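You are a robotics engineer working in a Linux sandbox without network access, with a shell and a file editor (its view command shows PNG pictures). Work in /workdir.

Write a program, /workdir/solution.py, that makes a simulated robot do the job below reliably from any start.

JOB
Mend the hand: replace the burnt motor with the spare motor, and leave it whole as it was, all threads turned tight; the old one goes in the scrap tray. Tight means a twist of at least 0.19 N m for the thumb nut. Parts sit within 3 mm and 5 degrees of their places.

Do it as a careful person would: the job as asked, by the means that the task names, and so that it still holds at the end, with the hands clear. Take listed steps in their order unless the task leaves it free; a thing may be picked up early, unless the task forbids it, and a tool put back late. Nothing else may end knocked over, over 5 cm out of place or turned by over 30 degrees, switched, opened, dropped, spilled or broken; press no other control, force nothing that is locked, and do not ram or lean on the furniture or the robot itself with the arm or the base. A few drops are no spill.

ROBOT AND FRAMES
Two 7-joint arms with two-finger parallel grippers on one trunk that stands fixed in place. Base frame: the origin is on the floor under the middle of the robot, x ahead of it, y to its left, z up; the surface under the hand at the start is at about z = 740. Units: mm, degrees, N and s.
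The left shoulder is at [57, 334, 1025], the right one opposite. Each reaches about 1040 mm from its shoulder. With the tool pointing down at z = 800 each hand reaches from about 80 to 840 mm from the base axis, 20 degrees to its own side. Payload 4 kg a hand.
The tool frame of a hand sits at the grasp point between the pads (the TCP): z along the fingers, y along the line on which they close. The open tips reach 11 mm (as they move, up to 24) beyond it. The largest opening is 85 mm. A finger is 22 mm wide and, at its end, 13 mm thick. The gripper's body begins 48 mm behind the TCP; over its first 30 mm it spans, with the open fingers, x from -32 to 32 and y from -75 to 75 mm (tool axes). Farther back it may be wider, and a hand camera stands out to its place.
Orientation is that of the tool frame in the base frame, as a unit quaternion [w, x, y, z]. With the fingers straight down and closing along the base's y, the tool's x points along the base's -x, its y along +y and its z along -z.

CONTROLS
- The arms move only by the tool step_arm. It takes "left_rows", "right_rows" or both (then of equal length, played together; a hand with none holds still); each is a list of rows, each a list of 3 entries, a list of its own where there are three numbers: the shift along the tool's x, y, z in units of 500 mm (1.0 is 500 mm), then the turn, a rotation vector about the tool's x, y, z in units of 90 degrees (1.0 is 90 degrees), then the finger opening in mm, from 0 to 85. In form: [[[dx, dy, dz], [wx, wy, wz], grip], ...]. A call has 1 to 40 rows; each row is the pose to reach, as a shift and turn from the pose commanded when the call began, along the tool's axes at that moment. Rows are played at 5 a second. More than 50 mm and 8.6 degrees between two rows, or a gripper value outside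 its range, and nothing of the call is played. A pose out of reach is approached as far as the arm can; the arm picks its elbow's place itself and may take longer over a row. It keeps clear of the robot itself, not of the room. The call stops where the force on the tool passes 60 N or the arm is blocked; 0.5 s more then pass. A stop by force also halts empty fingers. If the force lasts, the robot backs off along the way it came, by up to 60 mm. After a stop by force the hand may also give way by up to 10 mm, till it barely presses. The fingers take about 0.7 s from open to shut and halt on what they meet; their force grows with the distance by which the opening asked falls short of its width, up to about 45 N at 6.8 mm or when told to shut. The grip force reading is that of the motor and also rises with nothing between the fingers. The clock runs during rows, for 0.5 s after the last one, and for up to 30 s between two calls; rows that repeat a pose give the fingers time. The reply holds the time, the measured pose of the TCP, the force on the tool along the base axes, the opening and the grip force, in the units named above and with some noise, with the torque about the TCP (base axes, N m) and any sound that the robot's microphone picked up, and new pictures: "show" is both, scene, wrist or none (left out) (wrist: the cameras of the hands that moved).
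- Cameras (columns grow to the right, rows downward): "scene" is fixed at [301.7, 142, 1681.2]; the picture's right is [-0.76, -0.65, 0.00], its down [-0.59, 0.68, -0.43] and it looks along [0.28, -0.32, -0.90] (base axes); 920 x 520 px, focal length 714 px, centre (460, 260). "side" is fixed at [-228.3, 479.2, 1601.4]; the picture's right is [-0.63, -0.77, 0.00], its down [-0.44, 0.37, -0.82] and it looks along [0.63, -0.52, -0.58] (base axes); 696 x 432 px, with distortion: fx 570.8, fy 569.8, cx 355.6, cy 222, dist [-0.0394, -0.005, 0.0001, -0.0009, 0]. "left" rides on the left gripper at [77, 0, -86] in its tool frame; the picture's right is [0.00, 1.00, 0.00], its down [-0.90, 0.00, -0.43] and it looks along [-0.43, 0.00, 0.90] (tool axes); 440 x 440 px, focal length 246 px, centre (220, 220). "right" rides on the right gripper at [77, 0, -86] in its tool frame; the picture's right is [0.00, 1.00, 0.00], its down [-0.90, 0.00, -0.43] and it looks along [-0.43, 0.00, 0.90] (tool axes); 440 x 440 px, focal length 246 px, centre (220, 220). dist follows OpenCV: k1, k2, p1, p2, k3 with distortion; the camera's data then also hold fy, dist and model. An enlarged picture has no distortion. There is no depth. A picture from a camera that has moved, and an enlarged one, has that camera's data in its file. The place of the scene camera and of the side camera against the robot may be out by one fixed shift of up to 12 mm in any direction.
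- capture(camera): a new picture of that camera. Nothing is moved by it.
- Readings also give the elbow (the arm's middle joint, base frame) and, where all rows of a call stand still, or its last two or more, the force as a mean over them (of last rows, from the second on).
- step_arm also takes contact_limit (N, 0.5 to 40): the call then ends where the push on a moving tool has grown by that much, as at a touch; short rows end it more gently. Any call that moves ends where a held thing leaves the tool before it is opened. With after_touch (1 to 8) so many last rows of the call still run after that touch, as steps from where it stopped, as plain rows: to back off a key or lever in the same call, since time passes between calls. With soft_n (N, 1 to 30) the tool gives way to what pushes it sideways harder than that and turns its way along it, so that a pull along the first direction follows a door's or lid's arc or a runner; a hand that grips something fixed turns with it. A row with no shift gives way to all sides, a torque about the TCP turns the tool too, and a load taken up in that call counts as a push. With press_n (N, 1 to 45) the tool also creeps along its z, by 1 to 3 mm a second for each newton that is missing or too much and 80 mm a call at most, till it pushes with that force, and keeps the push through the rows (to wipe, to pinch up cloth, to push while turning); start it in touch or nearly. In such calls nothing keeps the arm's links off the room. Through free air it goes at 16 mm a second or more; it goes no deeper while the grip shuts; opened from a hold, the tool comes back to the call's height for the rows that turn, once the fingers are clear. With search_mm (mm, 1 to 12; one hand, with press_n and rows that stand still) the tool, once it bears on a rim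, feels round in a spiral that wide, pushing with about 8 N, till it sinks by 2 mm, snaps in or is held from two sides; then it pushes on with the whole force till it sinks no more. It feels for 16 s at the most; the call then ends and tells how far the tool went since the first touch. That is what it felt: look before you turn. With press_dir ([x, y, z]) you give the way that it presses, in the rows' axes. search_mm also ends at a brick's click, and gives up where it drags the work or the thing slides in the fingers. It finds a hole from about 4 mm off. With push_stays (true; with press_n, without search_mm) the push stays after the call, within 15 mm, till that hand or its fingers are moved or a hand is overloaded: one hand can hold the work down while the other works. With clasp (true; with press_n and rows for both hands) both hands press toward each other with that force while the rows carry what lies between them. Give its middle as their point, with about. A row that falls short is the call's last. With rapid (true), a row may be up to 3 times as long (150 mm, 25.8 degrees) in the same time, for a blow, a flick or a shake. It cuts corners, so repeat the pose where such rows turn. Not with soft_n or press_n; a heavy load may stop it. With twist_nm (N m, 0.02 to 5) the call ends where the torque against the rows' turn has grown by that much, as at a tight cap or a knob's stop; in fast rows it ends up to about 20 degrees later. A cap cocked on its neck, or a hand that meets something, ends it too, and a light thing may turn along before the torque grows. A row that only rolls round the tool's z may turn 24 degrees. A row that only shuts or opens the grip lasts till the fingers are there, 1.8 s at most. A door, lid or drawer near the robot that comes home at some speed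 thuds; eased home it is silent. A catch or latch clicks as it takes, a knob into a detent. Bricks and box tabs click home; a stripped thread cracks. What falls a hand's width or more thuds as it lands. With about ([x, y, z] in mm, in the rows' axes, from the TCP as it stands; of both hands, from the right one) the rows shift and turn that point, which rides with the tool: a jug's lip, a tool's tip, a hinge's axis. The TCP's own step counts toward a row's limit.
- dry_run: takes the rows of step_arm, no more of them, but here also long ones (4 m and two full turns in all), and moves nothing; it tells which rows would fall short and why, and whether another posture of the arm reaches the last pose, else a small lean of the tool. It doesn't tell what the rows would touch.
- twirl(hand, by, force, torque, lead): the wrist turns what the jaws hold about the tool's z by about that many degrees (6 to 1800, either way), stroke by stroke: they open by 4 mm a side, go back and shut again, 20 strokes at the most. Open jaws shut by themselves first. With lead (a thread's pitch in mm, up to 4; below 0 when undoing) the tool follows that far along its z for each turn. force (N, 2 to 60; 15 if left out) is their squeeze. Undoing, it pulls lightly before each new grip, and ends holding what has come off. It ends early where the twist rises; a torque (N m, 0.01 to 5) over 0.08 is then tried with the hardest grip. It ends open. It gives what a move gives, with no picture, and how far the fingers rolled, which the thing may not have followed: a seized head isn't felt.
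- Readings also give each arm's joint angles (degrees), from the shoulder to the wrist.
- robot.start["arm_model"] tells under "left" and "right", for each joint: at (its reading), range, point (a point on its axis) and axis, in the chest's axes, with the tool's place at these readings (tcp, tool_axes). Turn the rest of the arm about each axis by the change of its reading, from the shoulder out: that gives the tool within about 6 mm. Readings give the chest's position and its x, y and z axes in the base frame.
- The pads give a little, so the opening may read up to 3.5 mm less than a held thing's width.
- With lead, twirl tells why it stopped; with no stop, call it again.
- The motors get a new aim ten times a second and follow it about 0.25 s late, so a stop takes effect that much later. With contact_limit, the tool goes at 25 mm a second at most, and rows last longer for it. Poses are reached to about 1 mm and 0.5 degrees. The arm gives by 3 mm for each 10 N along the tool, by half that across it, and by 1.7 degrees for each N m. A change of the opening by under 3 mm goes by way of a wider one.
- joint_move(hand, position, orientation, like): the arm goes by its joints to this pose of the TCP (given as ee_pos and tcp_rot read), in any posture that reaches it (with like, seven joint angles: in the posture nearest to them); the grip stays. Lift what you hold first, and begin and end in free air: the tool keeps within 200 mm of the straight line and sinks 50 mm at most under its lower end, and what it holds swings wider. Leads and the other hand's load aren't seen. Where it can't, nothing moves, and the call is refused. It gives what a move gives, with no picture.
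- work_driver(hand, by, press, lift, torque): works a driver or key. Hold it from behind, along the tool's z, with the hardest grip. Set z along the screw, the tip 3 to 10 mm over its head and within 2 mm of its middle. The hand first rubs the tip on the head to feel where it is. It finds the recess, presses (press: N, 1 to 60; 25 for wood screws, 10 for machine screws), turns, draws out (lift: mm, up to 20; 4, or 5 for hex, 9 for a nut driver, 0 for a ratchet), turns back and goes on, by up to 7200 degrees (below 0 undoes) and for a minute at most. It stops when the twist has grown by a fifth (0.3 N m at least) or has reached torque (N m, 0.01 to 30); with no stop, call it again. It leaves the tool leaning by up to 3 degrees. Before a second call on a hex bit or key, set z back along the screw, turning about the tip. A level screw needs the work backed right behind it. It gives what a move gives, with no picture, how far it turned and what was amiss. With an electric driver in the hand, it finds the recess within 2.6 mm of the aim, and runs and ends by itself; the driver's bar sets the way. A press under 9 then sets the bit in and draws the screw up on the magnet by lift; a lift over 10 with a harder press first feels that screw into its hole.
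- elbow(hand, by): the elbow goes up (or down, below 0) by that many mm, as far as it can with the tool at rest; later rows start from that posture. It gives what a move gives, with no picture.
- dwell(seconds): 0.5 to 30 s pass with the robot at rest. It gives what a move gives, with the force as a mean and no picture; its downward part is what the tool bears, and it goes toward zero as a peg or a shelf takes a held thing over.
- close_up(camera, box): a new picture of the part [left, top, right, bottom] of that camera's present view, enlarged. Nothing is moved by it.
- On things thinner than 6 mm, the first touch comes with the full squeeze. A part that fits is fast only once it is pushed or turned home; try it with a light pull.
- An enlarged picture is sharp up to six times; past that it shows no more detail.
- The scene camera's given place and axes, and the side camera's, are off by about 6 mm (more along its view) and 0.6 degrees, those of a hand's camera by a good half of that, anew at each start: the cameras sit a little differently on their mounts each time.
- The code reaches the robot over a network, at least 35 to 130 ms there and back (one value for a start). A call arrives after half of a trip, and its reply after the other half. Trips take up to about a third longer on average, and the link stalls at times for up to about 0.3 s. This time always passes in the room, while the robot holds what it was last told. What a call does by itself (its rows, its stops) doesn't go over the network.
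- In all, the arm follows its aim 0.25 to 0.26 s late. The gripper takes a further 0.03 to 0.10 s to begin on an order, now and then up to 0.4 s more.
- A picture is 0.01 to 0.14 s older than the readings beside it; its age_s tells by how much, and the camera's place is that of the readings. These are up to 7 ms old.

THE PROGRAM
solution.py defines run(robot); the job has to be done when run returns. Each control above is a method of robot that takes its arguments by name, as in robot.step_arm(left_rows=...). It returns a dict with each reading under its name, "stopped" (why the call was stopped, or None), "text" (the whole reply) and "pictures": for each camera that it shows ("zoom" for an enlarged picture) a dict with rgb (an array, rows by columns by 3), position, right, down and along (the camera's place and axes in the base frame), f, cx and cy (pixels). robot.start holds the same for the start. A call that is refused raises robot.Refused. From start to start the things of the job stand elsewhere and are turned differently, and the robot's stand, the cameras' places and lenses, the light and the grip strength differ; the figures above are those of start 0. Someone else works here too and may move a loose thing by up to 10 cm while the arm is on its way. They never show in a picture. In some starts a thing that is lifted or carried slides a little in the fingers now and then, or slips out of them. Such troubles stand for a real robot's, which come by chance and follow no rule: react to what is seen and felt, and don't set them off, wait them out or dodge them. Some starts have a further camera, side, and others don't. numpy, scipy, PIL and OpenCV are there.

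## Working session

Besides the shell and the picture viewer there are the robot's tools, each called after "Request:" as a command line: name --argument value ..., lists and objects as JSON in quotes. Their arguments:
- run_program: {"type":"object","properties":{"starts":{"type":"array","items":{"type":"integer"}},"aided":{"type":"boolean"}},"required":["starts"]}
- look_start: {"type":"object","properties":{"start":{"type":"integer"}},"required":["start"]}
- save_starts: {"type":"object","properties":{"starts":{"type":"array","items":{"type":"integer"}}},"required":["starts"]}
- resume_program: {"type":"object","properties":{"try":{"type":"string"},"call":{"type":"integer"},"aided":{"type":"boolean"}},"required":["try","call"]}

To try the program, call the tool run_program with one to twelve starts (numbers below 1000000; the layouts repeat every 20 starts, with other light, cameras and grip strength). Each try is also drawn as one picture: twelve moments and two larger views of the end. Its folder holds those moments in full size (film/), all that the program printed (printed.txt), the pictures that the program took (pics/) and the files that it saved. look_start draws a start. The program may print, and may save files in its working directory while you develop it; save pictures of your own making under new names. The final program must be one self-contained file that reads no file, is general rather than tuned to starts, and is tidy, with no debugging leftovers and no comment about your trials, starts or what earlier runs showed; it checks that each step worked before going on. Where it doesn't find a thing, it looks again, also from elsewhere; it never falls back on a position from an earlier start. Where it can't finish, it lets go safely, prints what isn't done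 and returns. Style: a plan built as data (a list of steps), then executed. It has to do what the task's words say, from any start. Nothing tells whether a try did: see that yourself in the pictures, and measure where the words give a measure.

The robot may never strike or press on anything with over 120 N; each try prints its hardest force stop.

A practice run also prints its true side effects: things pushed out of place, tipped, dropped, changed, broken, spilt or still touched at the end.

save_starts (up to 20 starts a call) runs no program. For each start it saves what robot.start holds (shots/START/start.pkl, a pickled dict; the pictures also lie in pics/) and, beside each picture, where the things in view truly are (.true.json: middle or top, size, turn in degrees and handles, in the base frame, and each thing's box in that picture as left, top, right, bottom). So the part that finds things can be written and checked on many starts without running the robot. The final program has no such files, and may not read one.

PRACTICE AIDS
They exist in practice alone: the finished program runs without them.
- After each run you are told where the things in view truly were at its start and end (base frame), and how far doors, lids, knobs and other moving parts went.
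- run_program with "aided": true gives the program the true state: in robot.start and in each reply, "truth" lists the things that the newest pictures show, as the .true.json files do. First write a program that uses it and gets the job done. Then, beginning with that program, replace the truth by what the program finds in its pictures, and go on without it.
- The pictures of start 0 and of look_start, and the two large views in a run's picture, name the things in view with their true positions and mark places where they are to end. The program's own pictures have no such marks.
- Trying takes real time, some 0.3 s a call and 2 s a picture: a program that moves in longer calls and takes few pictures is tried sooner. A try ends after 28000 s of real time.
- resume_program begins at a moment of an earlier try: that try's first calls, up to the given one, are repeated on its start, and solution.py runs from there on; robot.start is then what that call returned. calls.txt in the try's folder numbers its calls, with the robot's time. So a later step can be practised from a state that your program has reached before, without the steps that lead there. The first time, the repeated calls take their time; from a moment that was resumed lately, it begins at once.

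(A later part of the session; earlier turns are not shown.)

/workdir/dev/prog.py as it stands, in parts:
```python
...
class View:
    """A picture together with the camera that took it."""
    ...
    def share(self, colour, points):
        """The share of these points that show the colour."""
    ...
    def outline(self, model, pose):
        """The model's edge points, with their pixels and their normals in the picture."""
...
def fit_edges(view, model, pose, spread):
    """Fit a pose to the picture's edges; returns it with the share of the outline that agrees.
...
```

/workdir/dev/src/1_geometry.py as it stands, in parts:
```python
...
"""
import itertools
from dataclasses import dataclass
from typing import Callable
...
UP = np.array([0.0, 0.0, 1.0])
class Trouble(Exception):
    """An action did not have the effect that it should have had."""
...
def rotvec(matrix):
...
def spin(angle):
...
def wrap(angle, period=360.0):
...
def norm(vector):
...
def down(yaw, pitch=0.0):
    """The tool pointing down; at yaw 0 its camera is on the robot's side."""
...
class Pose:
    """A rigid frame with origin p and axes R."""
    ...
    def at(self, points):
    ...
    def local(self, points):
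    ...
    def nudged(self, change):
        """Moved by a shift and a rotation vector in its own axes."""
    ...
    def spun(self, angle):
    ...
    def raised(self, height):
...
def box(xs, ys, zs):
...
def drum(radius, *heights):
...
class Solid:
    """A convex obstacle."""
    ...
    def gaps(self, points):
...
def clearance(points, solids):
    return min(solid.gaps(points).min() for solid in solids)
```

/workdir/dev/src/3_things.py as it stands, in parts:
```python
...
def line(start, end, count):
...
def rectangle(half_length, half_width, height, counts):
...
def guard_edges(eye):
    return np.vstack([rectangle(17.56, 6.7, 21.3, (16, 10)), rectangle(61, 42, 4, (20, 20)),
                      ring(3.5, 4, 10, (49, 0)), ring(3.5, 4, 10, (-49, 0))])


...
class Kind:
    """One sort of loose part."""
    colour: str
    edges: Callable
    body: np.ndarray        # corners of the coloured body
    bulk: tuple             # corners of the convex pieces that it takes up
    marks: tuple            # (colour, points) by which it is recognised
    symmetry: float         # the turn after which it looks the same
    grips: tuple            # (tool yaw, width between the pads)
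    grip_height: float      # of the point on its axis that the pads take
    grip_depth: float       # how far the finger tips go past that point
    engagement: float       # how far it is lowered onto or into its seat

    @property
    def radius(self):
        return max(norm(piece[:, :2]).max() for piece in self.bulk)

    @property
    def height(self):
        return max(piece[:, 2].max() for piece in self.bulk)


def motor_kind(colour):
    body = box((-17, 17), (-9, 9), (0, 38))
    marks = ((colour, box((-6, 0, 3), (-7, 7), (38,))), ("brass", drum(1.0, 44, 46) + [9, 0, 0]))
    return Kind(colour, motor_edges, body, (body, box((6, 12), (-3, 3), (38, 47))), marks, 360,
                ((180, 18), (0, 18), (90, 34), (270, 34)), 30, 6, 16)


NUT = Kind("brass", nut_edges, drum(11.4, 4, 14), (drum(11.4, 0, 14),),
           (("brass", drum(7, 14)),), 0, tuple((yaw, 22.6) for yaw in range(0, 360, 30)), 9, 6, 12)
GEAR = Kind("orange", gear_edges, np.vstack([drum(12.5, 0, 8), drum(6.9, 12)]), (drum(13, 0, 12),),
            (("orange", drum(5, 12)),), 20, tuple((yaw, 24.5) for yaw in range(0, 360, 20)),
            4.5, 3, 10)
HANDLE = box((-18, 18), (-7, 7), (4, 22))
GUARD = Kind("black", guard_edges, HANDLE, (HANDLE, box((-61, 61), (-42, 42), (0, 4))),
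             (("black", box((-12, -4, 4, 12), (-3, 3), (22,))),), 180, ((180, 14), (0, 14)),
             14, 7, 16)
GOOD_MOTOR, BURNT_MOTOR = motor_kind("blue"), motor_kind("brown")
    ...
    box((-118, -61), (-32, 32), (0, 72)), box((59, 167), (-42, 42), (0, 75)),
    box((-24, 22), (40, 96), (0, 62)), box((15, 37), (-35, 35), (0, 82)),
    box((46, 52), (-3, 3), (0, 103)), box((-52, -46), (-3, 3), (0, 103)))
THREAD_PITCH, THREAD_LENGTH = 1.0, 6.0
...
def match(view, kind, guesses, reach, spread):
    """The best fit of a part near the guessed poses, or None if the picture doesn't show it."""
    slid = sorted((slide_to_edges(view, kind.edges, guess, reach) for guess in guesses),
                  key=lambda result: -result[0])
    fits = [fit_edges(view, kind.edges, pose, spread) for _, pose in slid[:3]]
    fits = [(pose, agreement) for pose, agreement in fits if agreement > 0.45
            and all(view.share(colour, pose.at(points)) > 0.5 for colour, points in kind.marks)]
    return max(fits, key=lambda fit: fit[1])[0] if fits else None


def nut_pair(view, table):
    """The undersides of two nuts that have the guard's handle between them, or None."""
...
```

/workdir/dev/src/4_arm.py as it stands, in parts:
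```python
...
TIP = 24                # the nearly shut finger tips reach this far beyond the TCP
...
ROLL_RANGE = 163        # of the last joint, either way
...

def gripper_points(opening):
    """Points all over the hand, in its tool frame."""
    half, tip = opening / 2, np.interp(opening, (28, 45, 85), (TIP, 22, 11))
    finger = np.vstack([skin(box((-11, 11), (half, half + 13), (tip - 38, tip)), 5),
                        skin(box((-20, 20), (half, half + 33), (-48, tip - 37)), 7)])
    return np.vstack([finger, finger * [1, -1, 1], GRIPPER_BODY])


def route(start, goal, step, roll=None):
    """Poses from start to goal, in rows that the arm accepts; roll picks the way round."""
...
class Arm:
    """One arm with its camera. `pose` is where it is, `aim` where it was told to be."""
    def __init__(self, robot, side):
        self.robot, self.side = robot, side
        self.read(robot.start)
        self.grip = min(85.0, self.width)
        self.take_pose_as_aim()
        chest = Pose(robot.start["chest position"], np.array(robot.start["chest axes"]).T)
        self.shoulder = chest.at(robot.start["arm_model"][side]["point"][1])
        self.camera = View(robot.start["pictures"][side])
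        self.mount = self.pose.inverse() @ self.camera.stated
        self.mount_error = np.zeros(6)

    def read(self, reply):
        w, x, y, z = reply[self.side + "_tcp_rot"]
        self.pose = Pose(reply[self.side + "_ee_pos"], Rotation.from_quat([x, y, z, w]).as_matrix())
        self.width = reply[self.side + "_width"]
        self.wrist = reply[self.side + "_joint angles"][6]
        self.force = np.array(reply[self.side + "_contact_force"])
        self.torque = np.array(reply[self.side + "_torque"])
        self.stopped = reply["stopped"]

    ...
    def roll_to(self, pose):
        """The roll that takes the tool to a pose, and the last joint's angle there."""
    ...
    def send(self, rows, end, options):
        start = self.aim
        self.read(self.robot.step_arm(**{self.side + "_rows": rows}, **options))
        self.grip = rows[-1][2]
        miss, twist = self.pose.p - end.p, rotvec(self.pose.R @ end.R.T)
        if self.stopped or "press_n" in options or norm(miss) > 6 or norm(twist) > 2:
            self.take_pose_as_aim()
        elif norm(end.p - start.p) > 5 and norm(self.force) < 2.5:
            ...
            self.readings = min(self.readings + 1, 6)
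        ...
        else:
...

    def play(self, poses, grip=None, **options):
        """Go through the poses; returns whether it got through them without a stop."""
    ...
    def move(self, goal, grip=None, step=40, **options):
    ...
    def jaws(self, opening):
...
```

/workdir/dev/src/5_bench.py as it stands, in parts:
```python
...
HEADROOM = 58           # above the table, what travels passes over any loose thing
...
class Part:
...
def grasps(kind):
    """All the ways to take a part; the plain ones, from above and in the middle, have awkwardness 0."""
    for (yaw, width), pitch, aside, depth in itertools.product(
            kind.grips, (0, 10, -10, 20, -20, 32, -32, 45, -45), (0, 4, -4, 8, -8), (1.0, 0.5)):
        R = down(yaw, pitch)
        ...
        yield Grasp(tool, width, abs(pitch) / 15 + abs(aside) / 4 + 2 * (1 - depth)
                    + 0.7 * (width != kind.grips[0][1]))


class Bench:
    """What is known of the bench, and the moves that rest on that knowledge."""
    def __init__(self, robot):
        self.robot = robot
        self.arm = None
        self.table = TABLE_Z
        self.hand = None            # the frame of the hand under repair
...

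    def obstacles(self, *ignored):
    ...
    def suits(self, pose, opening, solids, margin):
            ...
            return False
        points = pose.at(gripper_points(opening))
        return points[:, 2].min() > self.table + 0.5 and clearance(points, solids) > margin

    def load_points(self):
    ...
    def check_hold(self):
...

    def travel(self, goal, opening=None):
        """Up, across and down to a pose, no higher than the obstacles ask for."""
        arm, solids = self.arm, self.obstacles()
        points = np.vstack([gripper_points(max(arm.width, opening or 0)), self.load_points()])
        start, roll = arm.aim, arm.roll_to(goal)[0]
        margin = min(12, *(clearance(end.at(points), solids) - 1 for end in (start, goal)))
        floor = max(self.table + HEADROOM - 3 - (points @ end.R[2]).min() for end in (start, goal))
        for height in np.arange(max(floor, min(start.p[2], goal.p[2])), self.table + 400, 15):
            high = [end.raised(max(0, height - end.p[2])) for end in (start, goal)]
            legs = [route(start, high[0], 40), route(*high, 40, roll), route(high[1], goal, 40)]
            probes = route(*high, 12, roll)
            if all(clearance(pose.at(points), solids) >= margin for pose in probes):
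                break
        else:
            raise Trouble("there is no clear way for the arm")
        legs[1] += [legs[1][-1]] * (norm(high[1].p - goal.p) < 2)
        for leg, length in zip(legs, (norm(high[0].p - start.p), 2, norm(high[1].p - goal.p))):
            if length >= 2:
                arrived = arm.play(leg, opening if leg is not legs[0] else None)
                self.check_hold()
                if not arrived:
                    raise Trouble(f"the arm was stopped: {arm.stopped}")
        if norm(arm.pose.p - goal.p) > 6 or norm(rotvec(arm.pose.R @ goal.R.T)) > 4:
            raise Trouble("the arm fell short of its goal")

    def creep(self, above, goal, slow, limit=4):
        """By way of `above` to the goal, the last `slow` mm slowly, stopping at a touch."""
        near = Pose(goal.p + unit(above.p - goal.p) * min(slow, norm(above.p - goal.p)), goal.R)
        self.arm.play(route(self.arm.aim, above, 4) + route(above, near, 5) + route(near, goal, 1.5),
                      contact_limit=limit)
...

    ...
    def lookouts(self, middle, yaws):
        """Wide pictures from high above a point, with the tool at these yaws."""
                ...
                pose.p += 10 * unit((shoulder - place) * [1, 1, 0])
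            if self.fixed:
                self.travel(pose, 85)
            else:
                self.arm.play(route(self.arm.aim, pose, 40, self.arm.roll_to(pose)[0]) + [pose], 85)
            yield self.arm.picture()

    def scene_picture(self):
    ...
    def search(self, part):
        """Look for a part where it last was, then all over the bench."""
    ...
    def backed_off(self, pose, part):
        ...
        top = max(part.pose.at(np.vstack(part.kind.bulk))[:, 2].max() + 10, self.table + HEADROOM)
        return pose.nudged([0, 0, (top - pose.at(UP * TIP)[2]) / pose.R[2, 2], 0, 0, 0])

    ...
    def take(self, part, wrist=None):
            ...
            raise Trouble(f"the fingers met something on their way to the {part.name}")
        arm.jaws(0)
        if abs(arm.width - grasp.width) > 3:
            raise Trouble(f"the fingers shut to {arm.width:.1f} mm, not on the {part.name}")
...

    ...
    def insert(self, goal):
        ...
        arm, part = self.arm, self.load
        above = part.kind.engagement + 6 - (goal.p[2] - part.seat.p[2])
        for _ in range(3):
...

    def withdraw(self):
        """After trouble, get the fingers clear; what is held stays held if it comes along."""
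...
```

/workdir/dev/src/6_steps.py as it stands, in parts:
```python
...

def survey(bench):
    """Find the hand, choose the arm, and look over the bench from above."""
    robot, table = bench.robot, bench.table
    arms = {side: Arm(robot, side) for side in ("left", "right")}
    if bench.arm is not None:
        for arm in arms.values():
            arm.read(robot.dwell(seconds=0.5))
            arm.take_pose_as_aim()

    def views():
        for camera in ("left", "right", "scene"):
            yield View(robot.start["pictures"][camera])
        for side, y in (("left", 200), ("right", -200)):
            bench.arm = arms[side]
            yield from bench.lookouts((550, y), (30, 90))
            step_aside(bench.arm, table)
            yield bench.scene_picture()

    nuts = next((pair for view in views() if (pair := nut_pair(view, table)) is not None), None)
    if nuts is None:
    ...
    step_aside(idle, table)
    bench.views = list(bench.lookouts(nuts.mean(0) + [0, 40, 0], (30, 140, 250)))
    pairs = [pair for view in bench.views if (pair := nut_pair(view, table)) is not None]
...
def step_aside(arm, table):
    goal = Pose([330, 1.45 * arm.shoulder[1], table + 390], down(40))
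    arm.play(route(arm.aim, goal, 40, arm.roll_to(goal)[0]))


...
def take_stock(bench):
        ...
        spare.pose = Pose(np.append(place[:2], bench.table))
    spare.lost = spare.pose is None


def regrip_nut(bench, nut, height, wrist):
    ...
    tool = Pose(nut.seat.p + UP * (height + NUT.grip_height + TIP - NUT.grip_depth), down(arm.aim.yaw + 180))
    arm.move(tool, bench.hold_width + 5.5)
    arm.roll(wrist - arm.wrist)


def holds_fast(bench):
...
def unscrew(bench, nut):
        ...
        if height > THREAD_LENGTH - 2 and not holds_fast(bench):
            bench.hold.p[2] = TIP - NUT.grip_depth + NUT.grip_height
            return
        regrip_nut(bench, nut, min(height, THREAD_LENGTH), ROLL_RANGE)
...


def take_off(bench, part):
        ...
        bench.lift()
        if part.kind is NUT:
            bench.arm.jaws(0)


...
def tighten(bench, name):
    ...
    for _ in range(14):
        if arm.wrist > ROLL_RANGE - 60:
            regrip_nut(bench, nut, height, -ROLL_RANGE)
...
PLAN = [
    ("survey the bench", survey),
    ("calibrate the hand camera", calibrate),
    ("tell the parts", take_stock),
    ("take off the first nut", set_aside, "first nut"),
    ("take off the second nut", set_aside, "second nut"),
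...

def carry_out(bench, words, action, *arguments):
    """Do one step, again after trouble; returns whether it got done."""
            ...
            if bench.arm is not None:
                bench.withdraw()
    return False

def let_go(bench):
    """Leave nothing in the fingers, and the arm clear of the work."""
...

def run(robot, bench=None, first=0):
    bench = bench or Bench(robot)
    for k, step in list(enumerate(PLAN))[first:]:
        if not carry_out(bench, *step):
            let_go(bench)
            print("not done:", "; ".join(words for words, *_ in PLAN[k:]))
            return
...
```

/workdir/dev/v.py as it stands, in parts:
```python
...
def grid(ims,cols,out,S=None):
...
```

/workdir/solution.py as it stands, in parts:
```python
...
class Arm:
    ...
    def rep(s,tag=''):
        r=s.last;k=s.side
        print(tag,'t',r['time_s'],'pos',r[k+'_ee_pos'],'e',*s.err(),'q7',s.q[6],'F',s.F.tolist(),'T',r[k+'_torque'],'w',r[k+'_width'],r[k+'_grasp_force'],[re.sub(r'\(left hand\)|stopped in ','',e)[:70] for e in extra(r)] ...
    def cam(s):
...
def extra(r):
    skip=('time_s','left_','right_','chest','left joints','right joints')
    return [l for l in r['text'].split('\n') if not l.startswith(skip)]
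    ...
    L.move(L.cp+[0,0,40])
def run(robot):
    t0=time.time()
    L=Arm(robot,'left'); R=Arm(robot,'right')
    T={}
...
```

```bash
cd /workdir/dev; cat > ed.py <<'E'
def sub(f,*pairs):
    f='/workdir/dev/src/'+f; s=open(f).read()
    for a,b in zip(pairs[::2],pairs[1::2]):
        assert s.count(a)==1,(s.count(a),a)
        s=s.replace(a,b)
    open(f,'w').write(s)
def between(f,a,b,new):
    f='/workdir/dev/src/'+f; s=open(f).read()
    assert s.count(a)==1,(s.count(a),a)
    i=s.index(a); j=s.index(b,i+len(a)) if b else len(s)
    open(f,'w').write(s[:i]+new+s[j:])
E
python3 - <<'E'
from ed import *
import pickle
st=pickle.load(open('/workdir/shots/0/start.pkl','rb')); print(st['arm_model']['right']['axis'][6],st['arm_model']['right']['tool_axes'],st['arm_model']['right']['point'][1])
sub('1_geometry.py','import itertools\n','import functools\nimport itertools\n')
sub('3_things.py','''(("orange", drum(5, 12)),), 20, tuple((yaw, 24.5) for yaw in range(0, 360, 20)),
            4.5, 3, 10)''','''(("orange", drum(5, 12)),), 20, tuple((yaw, 24.5) for yaw in (180, 0, 60, 120, 240, 300)),
            4.5, 3, 10)''',
'box((15, 37), (-35, 35), (0, 82)),\n','drum(13, 0, 83) + [26, 24, 0], drum(13, 0, 83) + [26, -24, 0],\n',
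'# (tool yaw, width between the pads)','# (tool yaw, width between the pads); the first two suit its seat')
sub('4_arm.py','def gripper_points(opening):','@functools.lru_cache\ndef gripper_points(opening):',
'''        self.read(robot.start)
''','''        model = robot.start["arm_model"][side]
        self.sense = np.sign(np.dot(model["axis"][6], model["tool_axes"][2]))
        self.read(robot.start)
''','robot.start["arm_model"][side]["point"][1]','model["point"][1]',
'self.wrist = reply[','self.wrist = self.sense * reply[')
sub('5_bench.py','''    for (yaw, width), pitch, aside, depth in itertools.product(
            kind.grips, (0,''','''    for (k, (yaw, width)), pitch, aside, depth in itertools.product(
            enumerate(kind.grips), (0,''','0.7 * (width != kind.grips[0][1])','0.7 * (k >= 2 and kind is not NUT)',
'''        self.arm = None
''','''        self.arms = [Arm(robot, side) for side in ("left", "right")]
        self.arm = self.arms[0]     # the one that does the work
        self.views = self.nuts = None       # from the survey
''','gripper_points(opening))\n        return points','gripper_points(round(opening)))\n        return points',
'''        return pose.nudged([0, 0, (top - pose.at(UP * TIP)[2]) / pose.R[2, 2], 0, 0, 0])''',
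'''        return pose @ Pose(UP * max(0, top - pose.at(UP * TIP)[2]) / pose.R[2, 2])''',
'part.kind.engagement + 6 -','part.kind.engagement + 9 -')
between('5_bench.py','    def travel(','    def creep(','''    def travel(self, goal, opening=None):
        """Up, across and down to a pose, no higher than the obstacles ask for."""
        arm, solids = self.arm, self.obstacles()
        points = np.vstack([gripper_points(round(w)) for w in (arm.width, opening or arm.width)]
                           + [self.load_points()])
        ends, roll = (arm.aim, goal), arm.roll_to(goal)[0]
        lowest = max(self.table + HEADROOM - 3 - (points @ end.R[2]).min() for end in ends)
        for height in max(lowest, min(end.p[2] for end in ends)) + np.arange(0, 330, 15):
            start, end = [pose.raised(max(0, height - pose.p[2])) for pose in ends]
            if all(clearance(pose.at(points), solids) > 8 for pose in route(start, end, 12, roll)):
                break
        else:
            raise Trouble("there is no clear way for the arm")
        if start.p[2] > arm.aim.p[2] + 2:
            self.go(route(arm.aim, start, 40))
        if end.p[2] > goal.p[2] + 2:
            self.go(route(arm.aim, end, 40, roll), opening)
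            roll = None
        self.go(route(arm.aim, goal, 40, roll) + [goal], opening)
        if norm(arm.pose.p - goal.p) > 6 or norm(rotvec(arm.pose.R @ goal.R.T)) > 4:
            raise Trouble("the arm fell short of its goal")

    def go(self, poses, opening=None):
        arrived = self.arm.play(poses, opening)
        self.check_hold()
        if not arrived:
            raise Trouble(f"the arm was stopped: {self.arm.stopped}")

''')
sub('5_bench.py','''            if self.fixed:
                self.travel(pose, 85)
            else:
                self.arm.play(route(self.arm.aim, pose, 40, self.arm.roll_to(pose)[0]) + [pose], 85)
''','''            self.travel(pose, 85)
''')
sub('1_geometry.py','return min(solid.gaps(points).min() for solid in solids)','return min((solid.gaps(points).min() for solid in solids), default=np.inf)')
between('6_steps.py','def survey(','    bench.views = list','''def survey(bench):
    """Find the hand, choose the arm, and look over the bench from above."""
    table = bench.table

    def views():
        yield from (View(bench.robot.start["pictures"][name]) for name in ("left", "right", "scene"))
        for arm in bench.arms:
            step_aside(arm, table)
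        yield bench.scene_picture()
        for bench.arm in bench.arms:
            yield from bench.lookouts((550, 0.5 * bench.arm.shoulder[1]), (30, 150, 270))
            step_aside(bench.arm, table)

    nuts = next((pair for view in views() if (pair := nut_pair(view, table)) is not None), None)
    if nuts is None:
        raise Trouble("the hand's two thumb nuts are nowhere to be seen")
    bench.arm, idle = bench.arms if nuts[:, 1].mean() > -40 else bench.arms[::-1]
    step_aside(idle, table)
''')
sub('6_steps.py','table + 390], down(40))','table + 390], down(40 * arm.sense))',
'''    spare.lost = spare.pose is None
''','''    bench.search(spare)
''','''    arm.move(tool, bench.hold_width + 5.5)
''','''    arm.move(tool, bench.hold_width + 5.5)
    nut.pose = nut.seat.raised(height)
    bench.hold = Pose(tool.local(nut.pose.p), down(0).T)
''','''            bench.hold.p[2] = TIP - NUT.grip_depth + NUT.grip_height
''','''            arm.jaws(0)
''','''        if part.kind is NUT:
            bench.arm.jaws(0)
''','','if arm.wrist > ROLL_RANGE - 60:','if arm.wrist > 0:',
'''            if bench.arm is not None:
                bench.withdraw()
    return''','''            bench.withdraw()
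    return''','''    if bench.arm is not None:
        bench.withdraw()
''','''    bench.withdraw()
''','''def run(robot, bench=None, first=0):
    bench = bench or Bench(robot)
    for k, step in list(enumerate(PLAN))[first:]:''','''def run(robot):
    bench = Bench(robot)
    for k, step in enumerate(PLAN):''')
E
cat > tail.py <<'E'


# ======================= DEV HARNESS =======================
import pickle, base64, time, traceback, sys, zlib
KINDS = dict(NUT=NUT, GEAR=GEAR, GUARD=GUARD, GOOD=GOOD_MOTOR, BURNT=BURNT_MOTOR)
LOG = []
def log(*a):
    LOG.append(' '.join(str(x) for x in a))
    with open('log.txt', 'a') as f: f.write(LOG[-1] + '\n')
def r1(x, n=1): return np.round(x, n).tolist()
def ps(p): return None if p is None else (r1(p.p), r1(p.yaw), r1(p.lean))
class Proxy:
    def __init__(s, robot): s.r = robot; s.n = 0; s.start = robot.start; s.Refused = robot.Refused; s.last = robot.start; s.side = 'left'
    def __getattr__(s, name):
        f = getattr(s.r, name)
        def call(**kw):
            s.n += 1
            who = '/'.join(fr.name for fr in traceback.extract_stack()[:-1] if fr.name not in ('run', 'carry_out', 'send', 'play', '<module>', 'go', 'call', 'wrapped') and 'solution' in fr.filename)
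            try: r = f(**kw)
            except s.Refused as e: log(s.n, who, name, 'REFUSED', e); raise
            if name == 'step_arm':
                k = 'left' if 'left_rows' in kw else 'right'; s.last = r
                w, x, y, z = r[k + '_tcp_rot']; P = Pose(r[k + '_ee_pos'], Rotation.from_quat([x, y, z, w]).as_matrix())
                ex = [l for l in r['text'].split('\n') if not l.startswith(('time_s', 'left_', 'right_', 'chest', 'left joints', 'right joints'))]
                log(s.n, r['time_s'], who, len(kw[k + '_rows']), r1(P.p), 'y%.1f l%.1f' % (wrap(P.yaw + 180), P.lean), 'q', r[k + '_joint angles'][6], 'F', r[k + '_contact_force'], 'T', r[k + '_torque'][2], 'w', r[k + '_width'], r[k + '_grasp_force'], ' | '.join(e.replace('(left hand)', '').replace('the force on the tool changed by as much as was asked', 'TOUCH').replace('; the commanded pose now lies on the rows', '')[:260] for e in ex))
            else:
                log(s.n, who, name)
            if 'truth' in r: s.truth = r['truth']
            return r
        return call
def enc(o):
    if isinstance(o, Pose): return ('Pose', o.p.tolist(), o.R.tolist())
    if isinstance(o, Solid): return ('Solid', o.faces.tolist())
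    if isinstance(o, Kind): return ('Kind', [k for k, v in KINDS.items() if v is o][0])
    if isinstance(o, Part): return ('Part', enc(o.__dict__))
    if isinstance(o, np.ndarray): return ('arr', o.tolist())
    if isinstance(o, np.generic): return o.item()
    if isinstance(o, dict): return {k: enc(v) for k, v in o.items()}
    if isinstance(o, list): return [enc(v) for v in o]
    return o
def dec(o):
    if isinstance(o, tuple):
        if o[0] == 'Pose': return Pose(o[1], np.array(o[2]))
        if o[0] == 'Solid': s = Solid.__new__(Solid); s.faces = np.array(o[1]); return s
        if o[0] == 'Kind': return KINDS[o[1]]
        if o[0] == 'Part': return Part(**dec(o[1]))
        if o[0] == 'arr': return np.array(o[1])
    if isinstance(o, dict): return {k: dec(v) for k, v in o.items()}
    if isinstance(o, list): return [dec(v) for v in o]
    return o
def state(b):
    d = {k: v for k, v in b.__dict__.items() if k not in ('robot', 'arms', 'arm', 'views', 'load')}
    a = b.arm
    return enc(dict(b=d, load=b.load and b.load.name, a=dict(aim=a.aim, grip=a.grip, readings=a.readings, mount_error=a.mount_error, mount=a.mount, shoulder=a.shoulder)))
def restore(b, st):
    st = dec(st); b.__dict__.update(st['b']); b.load = b.parts.get(st['load']); b.arm.__dict__.update(st['a'])
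_match = match
def match(view, kind, guesses, reach, spread):
    r = _match(view, kind, guesses, reach, spread)
    q = r and fit_edges(view, kind.edges, r, spread)[1]
    log('   match', kind.colour, 'guess', ps(guesses[0]), '->', ps(r), q and round(q, 2))
    FITS.append((ROBOT.n, enc(kind), enc(guesses), reach, np.array(spread).tolist(), enc(r), enc(view.eye)))
    return r
FITS = []
_see_hold = Bench.see_hold
def wrapped(b):
    h = b.hold; _see_hold(b); log('   hold', r1(h.p), '->', r1(b.hold.p), 'turn', r1(rotvec(b.hold.R @ h.R.T)))
Bench.see_hold = wrapped
def run(robot):
    global ROBOT
    if RESUME:
        st = pickle.loads(zlib.decompress(base64.b64decode(RESUME)))
        now = dict(robot.start); now['pictures'] = {k: dict(v, rgb=np.zeros((440, 440, 3), np.uint8)) for k, v in st['pictures'].items()}; now['arm_model'] = st['arm_model']
    robot = ROBOT = Proxy(robot); first = 0
    if RESUME: robot.start = now
    bench = Bench(robot)
    if RESUME: restore(bench, st['state']); first = st['k']; robot.n = st['n']
    pics = {k: {a: (np.asarray(b).tolist() if not isinstance(b, str) else b) for a, b in v.items() if a != 'rgb'} for k, v in robot.start['pictures'].items() if k in ('left', 'right')}
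    states = {}
    try:
        for k, step in list(enumerate(PLAN))[first:LAST]:
            states[k] = dict(state=state(bench), k=k, n=robot.n, pictures=pics, arm_model=robot.start['arm_model'])
            log('=====', k, step[0], 'after call', robot.n)
            if not carry_out(bench, *step):
                let_go(bench); print('not done:', step[0]); break
            if k == 2: log('hand', ps(bench.hand), 'err', r1(bench.arm.mount_error, 2), 'tray', ps(bench.tray))
        else:
            k = LAST; states[k] = dict(state=state(bench), k=k, n=robot.n, pictures=pics, arm_model=robot.start['arm_model'])
            extra(bench)
    finally:
        pickle.dump(dict(states=states, fits=FITS), open('dev.pkl', 'wb'))
_print = print
def print(*a):
    log('>>>', *a)
    if not str(a[0]).startswith('done'): _print(*a)
def extra(bench): pass
E
cat > mk.sh <<'E'
#!/bin/bash
# mk.sh [last] [try step] : builds prog.py (clean) and a development solution.py
cd /workdir/dev; cat src/[0-9]_*.py > prog.py
python3 - "$@" <<'P'
import sys,pickle,zlib,base64,os
a=sys.argv[1:]; last=int(a[0]) if a else 99; res=None
if len(a)>2:
    st=pickle.load(open(f'/workdir/runs/{a[1]}/dev.pkl','rb'))['states'][int(a[2])]; res=base64.b64encode(zlib.compress(pickle.dumps(st))).decode(); print('resume at call',st['n'])
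x=open(os.environ['X']).read() if os.environ.get('X') else ''
open('/workdir/solution.py','w').write(open('prog.py').read()+open('tail.py').read()+f'LAST={last}\nRESUME={res!r}\n'+x)
P
E
./mk.sh; cat > t5.py <<'E'
from prog import *; from t2 import pic; from v import *; import time,json
E0=np.array([1.24,0.64,-2.33,-0.17,-0.1,-0.11])
def show(v,kind,pose):
    im=v.rgb.astype(np.uint8)
    if pose:
        for u in v.outline(kind.edges,pose)[1]: cv2.circle(im,tuple(int(x*16) for x in u),20,(0,255,0),-1,cv2.LINE_AA,4)
    return im
if __name__=='__main__':
  ims=[]
  for n,kind,p,yaw in ((58,NUT,(470,200,740),0),(55,NUT,(470,200,740),0),(114,GUARD,(590,57,827),-90),(131,GUARD,(600,300,740),-90),(127,GUARD,(600,300,740),-90),(135,GEAR,(566,55,812),-90),(139,GEAR,(566,55,812),-90),(150,GEAR,(470,260,740),-90),(154,BURNT_MOTOR,(566,64,774),-90),(158,BURNT_MOTOR,(566,64,774),-90),(160,BURNT_MOTOR,(566,64,831.5),-90),(187,GOOD_MOTOR,(526,-18,740),-18)):
    v=View(pic('007_start0',n),E0); g=Pose(np.array(p)+[2,-3,0],spin(yaw+3)); t=time.time()
    r=match(v,kind,[g.spun(a) for a in ((0,-4,4,-8,8) if kind.symmetry else (0,))],6,(3,3,.3,0,0,5*bool(kind.symmetry)))
    t=time.time()-t; r2=r or Pose(p,spin(yaw))
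    print(n,r and ((r.p-p).round(2),round(r.yaw-yaw,1)),round(fit_edges(v,kind.edges,r2,(3,3,.3,0,0,5))[1],2),[round(v.share(c,r2.at(P)),2) for c,P in kind.marks],round(t,2)); ims.append(show(v,kind,r))
  grid(ims,6,'/tmp/a.png',330)
E
python3 t5.py
```

```text
[-0.0007, -0.0004, 1.0] [[-1.0, 0.0008, -0.0007], [0.0008, 1.0, 0.0004], [0.0007, 0.0004, -1.0]] [57.0, -334.5, 0.0]
58 (array([0.87, 0.1 , 0.22]), np.float64(3.0)) 0.93 [1.0] 0.06
55 (array([ 0.7 , -0.18,  0.29]), np.float64(3.0)) 0.93 [0.69] 0.05
114 (array([-0.04,  0.25, -0.23]), np.float64(-0.2)) 0.68 [1.0] 0.15
131 (array([ 0.39, -0.99,  0.15]), np.float64(0.4)) 0.7 [1.0] 0.14
127 (array([ 0.22, -0.42, -0.01]), np.float64(-2.9)) 0.61 [1.0] 0.16
135 (array([0.18, 0.2 , 0.04]), np.float64(2.5)) 0.98 [1.0] 0.25
139 (array([ 0.95,  0.05, -0.01]), np.float64(2.0)) 0.92 [1.0] 0.26
150 (array([-0.31,  0.2 ,  0.01]), np.float64(2.6)) 0.98 [1.0] 0.26
154 (array([ 0.1 , -0.59, -0.07]), np.float64(0.1)) 0.92 [1.0, 1.0] 0.15
158 (array([-0.95, -0.57, -0.12]), np.float64(-0.9)) 0.59 [0.67, 1.0] 0.16
160 None 0.3 [0.5, 1.0] 0.14
187 (array([ 0.4 , -0.25, -0.04]), np.float64(-0.2)) 0.63 [1.0, 1.0] 0.16
```

View /tmp/a.png

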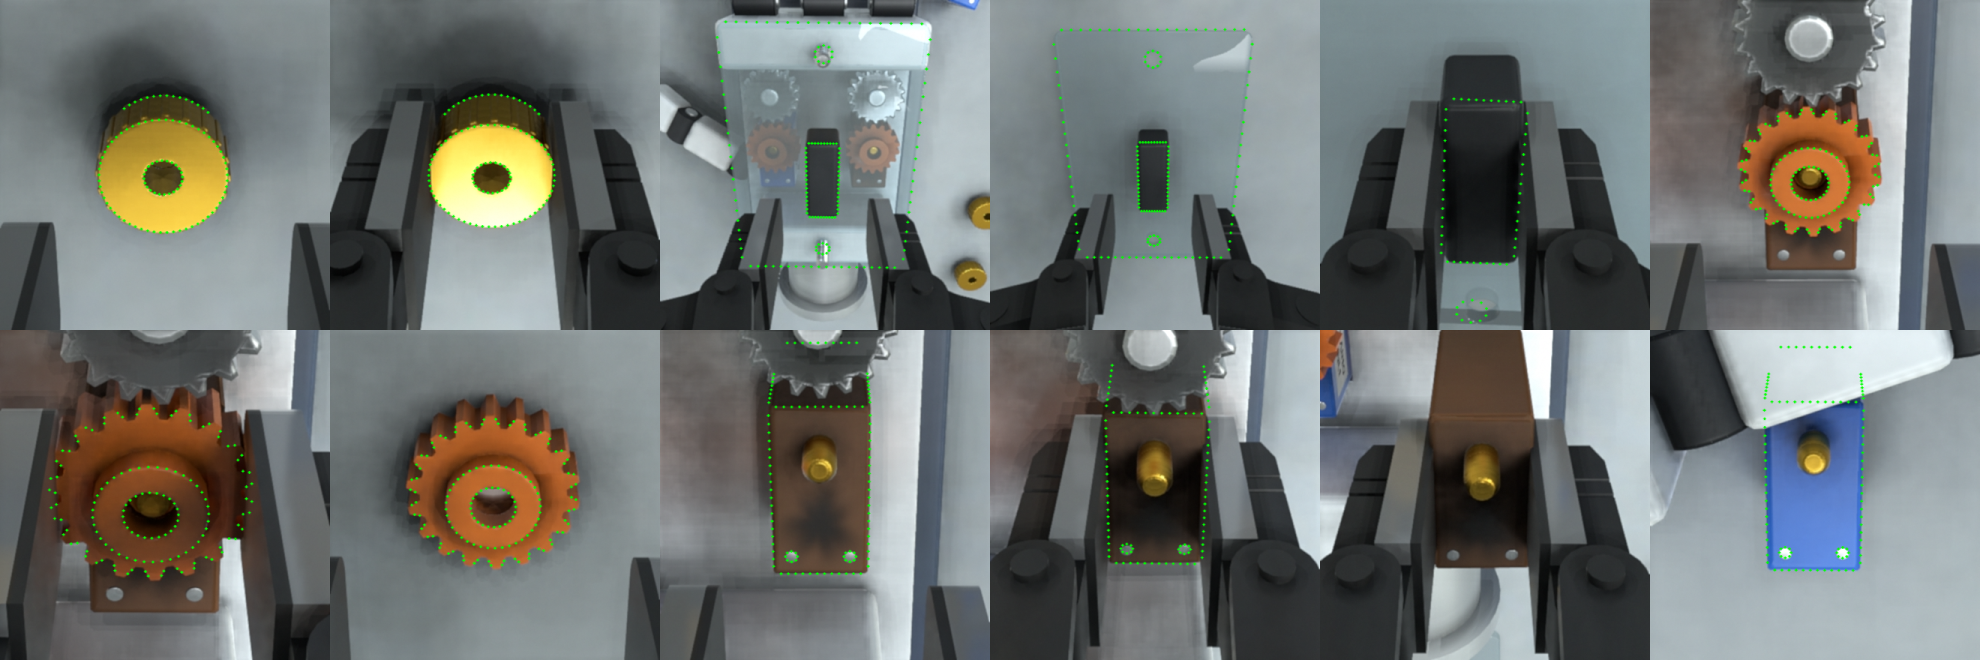

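```bash
cd /workdir/dev; python3 - <<'E'
from ed import *
sub('3_things.py','box((-6, 0, 3), (-7, 7), (38,))','box((0, 4, 9, 14), (-6.5, 6.5), (38,))','> 0.5 for colour, points','> 0.4 for colour, points',
'''    return np.vstack([rectangle(17.56, 6.7, 21.3, (16, 10)), rectangle(61, 42, 4, (20, 20)),
''','''    end = 18 * np.sign(eye[0])
    return np.vstack([rectangle(17.56, 6.7, 21.3, (16, 10)), rectangle(61, 42, 4, (20, 20)),
                      line([end, -6, 4], [end, 6, 4], 10),
''')
E
./mk.sh; python3 t5.py | sed -n 3,5p; python3 -m pyflakes prog.py 2>&1 | head
```

```text
114 (array([-0.03,  0.29, -0.15]), np.float64(-0.2)) 0.62 [1.0] 0.15
131 (array([ 0.38, -0.95,  0.09]), np.float64(0.1)) 0.67 [1.0] 0.15
127 None 0.4 [1.0] 0.16
python3.13: No module named pyflakes
```

Request:
run_program --starts '[0,5,14,17]'

```text
start 0: the program ran to its end; ended at 565 s after 293 calls; force stops 0; side effects: none; picture: runs/010_start0/film.png
truly, at the start (base frame, mm): finger motor middle [614.0, 64.0, 798.0], turned -90.0 degrees; spare motor middle [526.0, -18.0, 764.0], turned -18.0 degrees; drive gear middle [566.0, 55.0, 818.0], turned -90.0 degrees; drive gear middle [614.0, 55.0, 818.0], turned -90.0 degrees; gear guard middle [590.0, 57.0, 838.0], turned -90.0 degrees; thumb nut middle [590.0, 106.0, 838.0], turned -90.0 degrees; thumb nut middle [590.0, 8.0, 838.0], turned -90.0 degrees; burnt motor middle [566.0, 64.0, 798.0], turned -90.0 degrees; scrap tray top [550.0, -250.0, 744.0], turned -90.0 degrees; scrap tray middle [550.0, -250.0, 753.0], turned -90.0 degrees
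truly, at the end (base frame, mm): finger motor middle [614.0, 64.0, 798.0], turned -90.0 degrees; spare motor middle [566.0, 63.0, 798.0], turned -90.0 degrees; drive gear middle [566.0, 55.0, 818.0], turned -88.0 degrees; drive gear middle [614.0, 55.0, 818.0], turned -90.0 degrees; gear guard middle [591.0, 58.0, 838.0], turned -90.0 degrees; thumb nut middle [590.0, 106.0, 843.0], turned 109.0 degrees; thumb nut middle [480.0, -98.0, 747.0], turned -106.0 degrees; burnt motor middle [550.0, -246.0, 768.0], turned -80.0 degrees; scrap tray top [550.0, -250.0, 744.0], turned -90.0 degrees; leaflet middle [882.0, -34.0, 873.0], turned -77.0 degrees; scrap tray middle [550.0, -250.0, 753.0], turned -90.0 degrees
trouble (put on the first nut): the thread hasn't taken the first nut
trouble (put on the first nut): the first nut is caught on something
trouble (put on the first nut): the first nut is caught on something
trouble (put on the first nut): the first nut is caught on something
trouble (put on the first nut): the first nut is caught on something
not done: put on the first nut

start 5: the program ran to its end; ended at 692 s after 336 calls; force stops 0; side effects: none; picture: runs/010_start5/film.png
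truly, at the start (base frame, mm): finger motor middle [714.0, 164.0, 798.0], turned -90.0 degrees; spare motor middle [784.0, 319.0, 764.0], turned -30.0 degrees; drive gear middle [666.0, 155.0, 818.0], turned -90.0 degrees; drive gear middle [714.0, 155.0, 818.0], turned -90.0 degrees; gear guard middle [690.0, 157.0, 838.0], turned -90.0 degrees; thumb nut middle [690.0, 206.0, 838.0], turned -90.0 degrees; thumb nut middle [690.0, 108.0, 838.0], turned -90.0 degrees; burnt motor middle [666.0, 164.0, 798.0], turned -90.0 degrees; scrap tray top [650.0, -150.0, 744.0], turned -90.0 degrees; scrap tray middle [650.0, -150.0, 753.0], turned -90.0 degrees
truly, at the end (base frame, mm): finger motor middle [714.0, 164.0, 798.0], turned -90.0 degrees; spare motor middle [666.0, 164.0, 798.0], turned -90.0 degrees; drive gear middle [666.0, 154.0, 818.0], turned -90.0 degrees; drive gear middle [714.0, 155.0, 818.0], turned -90.0 degrees; gear guard middle [691.0, 157.0, 838.0], turned -90.0 degrees; thumb nut middle [690.0, 206.0, 838.0], turned -111.0 degrees; thumb nut middle [690.0, 108.0, 843.0], turned 94.0 degrees; burnt motor middle [644.0, -148.0, 768.0], turned 160.0 degrees; scrap tray top [650.0, -150.0, 744.0], turned -90.0 degrees; scrap tray middle [650.0, -150.0, 753.0], turned -90.0 degrees; leaflet middle [1065.0, 41.0, 873.0], turned -85.0 degrees
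trouble (put on the second nut): the thread hasn't taken the second nut
trouble (put on the second nut): the second nut is caught on something
trouble (put on the second nut): the second nut is caught on something
trouble (put on the second nut): the second nut is caught on something
trouble (put on the second nut): the second nut is caught on something
not done: put on the second nut

start 14: the program ran to its end; ended at 709 s after 373 calls; force stops 0; side effects: none; picture: runs/010_start14/film.png
truly, at the start (base frame, mm): finger motor middle [514.0, 64.0, 798.0], turned -90.0 degrees; spare motor middle [361.0, 238.0, 764.0], turned -44.0 degrees; drive gear middle [466.0, 55.0, 818.0], turned -90.0 degrees; drive gear middle [514.0, 55.0, 818.0], turned -90.0 degrees; gear guard middle [490.0, 57.0, 838.0], turned -90.0 degrees; thumb nut middle [490.0, 106.0, 838.0], turned -90.0 degrees; thumb nut middle [490.0, 8.0, 838.0], turned -90.0 degrees; burnt motor middle [466.0, 64.0, 798.0], turned -90.0 degrees; scrap tray top [373.0, 58.0, 744.0], turned -180.0 degrees; scrap tray middle [373.0, 58.0, 753.0], turned -180.0 degrees; leaflet middle [788.0, -78.0, 873.0], turned -70.0 degrees
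truly, at the end (base frame, mm): finger motor middle [514.0, 64.0, 798.0], turned -90.0 degrees; spare motor middle [466.0, 64.0, 798.0], turned -90.0 degrees; drive gear middle [467.0, 56.0, 818.0], turned -90.0 degrees; drive gear middle [514.0, 55.0, 818.0], turned -90.0 degrees; gear guard middle [491.0, 56.0, 838.0], turned -90.0 degrees; thumb nut middle [490.0, 106.0, 838.0], turned 4.0 degrees; thumb nut middle [490.0, 8.0, 838.0], turned 28.0 degrees; burnt motor middle [374.0, 60.0, 768.0], turned -100.0 degrees; scrap tray top [373.0, 58.0, 744.0], turned -180.0 degrees; scrap tray middle [373.0, 58.0, 753.0], turned -180.0 degrees; leaflet middle [788.0, -78.0, 873.0], turned -70.0 degrees
trouble (check the hand): not seen in place: second nut
trouble (check the hand): not seen in place: second nut
trouble (check the hand): not seen in place: second nut
trouble (check the hand): not seen in place: second nut
trouble (check the hand): not seen in place: second nut
not done: check the hand

start 17: the program ran to its end; ended at 321 s after 153 calls; force stops 0; side effects: none; picture: runs/010_start17/film.png
truly, at the start (base frame, mm): finger motor middle [664.0, 214.0, 798.0], turned -90.0 degrees; spare motor middle [639.0, 422.0, 764.0], turned -87.0 degrees; drive gear middle [616.0, 205.0, 818.0], turned -90.0 degrees; drive gear middle [664.0, 205.0, 818.0], turned -90.0 degrees; gear guard middle [640.0, 207.0, 838.0], turned -90.0 degrees; thumb nut middle [640.0, 256.0, 838.0], turned -90.0 degrees; thumb nut middle [640.0, 158.0, 838.0], turned -90.0 degrees; burnt motor middle [616.0, 214.0, 798.0], turned -90.0 degrees; scrap tray top [600.0, -100.0, 744.0], turned -90.0 degrees; scrap tray middle [600.0, -100.0, 753.0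], turned -90.0 degrees
truly, at the end (base frame, mm): finger motor middle [664.0, 214.0, 798.0], turned -90.0 degrees; spare motor middle [639.0, 422.0, 764.0], turned -87.0 degrees; drive gear middle [616.0, 205.0, 818.0], turned -90.0 degrees; drive gear middle [664.0, 205.0, 818.0], turned -90.0 degrees; gear guard middle [639.0, 206.0, 838.0], turned -90.0 degrees; thumb nut middle [516.0, 293.0, 747.0], turned 154.0 degrees; thumb nut middle [529.0, 97.0, 747.0], turned 22.0 degrees; burnt motor middle [616.0, 214.0, 798.0], turned -90.0 degrees; scrap tray top [600.0, -100.0, 744.0], turned -90.0 degrees; leaflet middle [867.0, 85.0, 873.0], turned -80.0 degrees; scrap tray middle [600.0, -100.0, 753.0], turned -90.0 degrees
trouble (take off the guard): there is no free place on the table for the guard
trouble (take off the guard): there is no free place on the table for the guard
trouble (take off the guard): there is no free place on the table for the guard
trouble (take off the guard): there is no free place on the table for the guard
trouble (take off the guard): there is no free place on the table for the guard
trouble (put down what is held): there is no free place on the table for the guard
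trouble (put down what is held): there is no free place on the table for the guard
trouble (put down what is held): there is no free place on the table for the guard
trouble (put down what is held): there is no free place on the table for the guard
trouble (put down what is held): there is no free place on the table for the guard
not done: take off the guard
```

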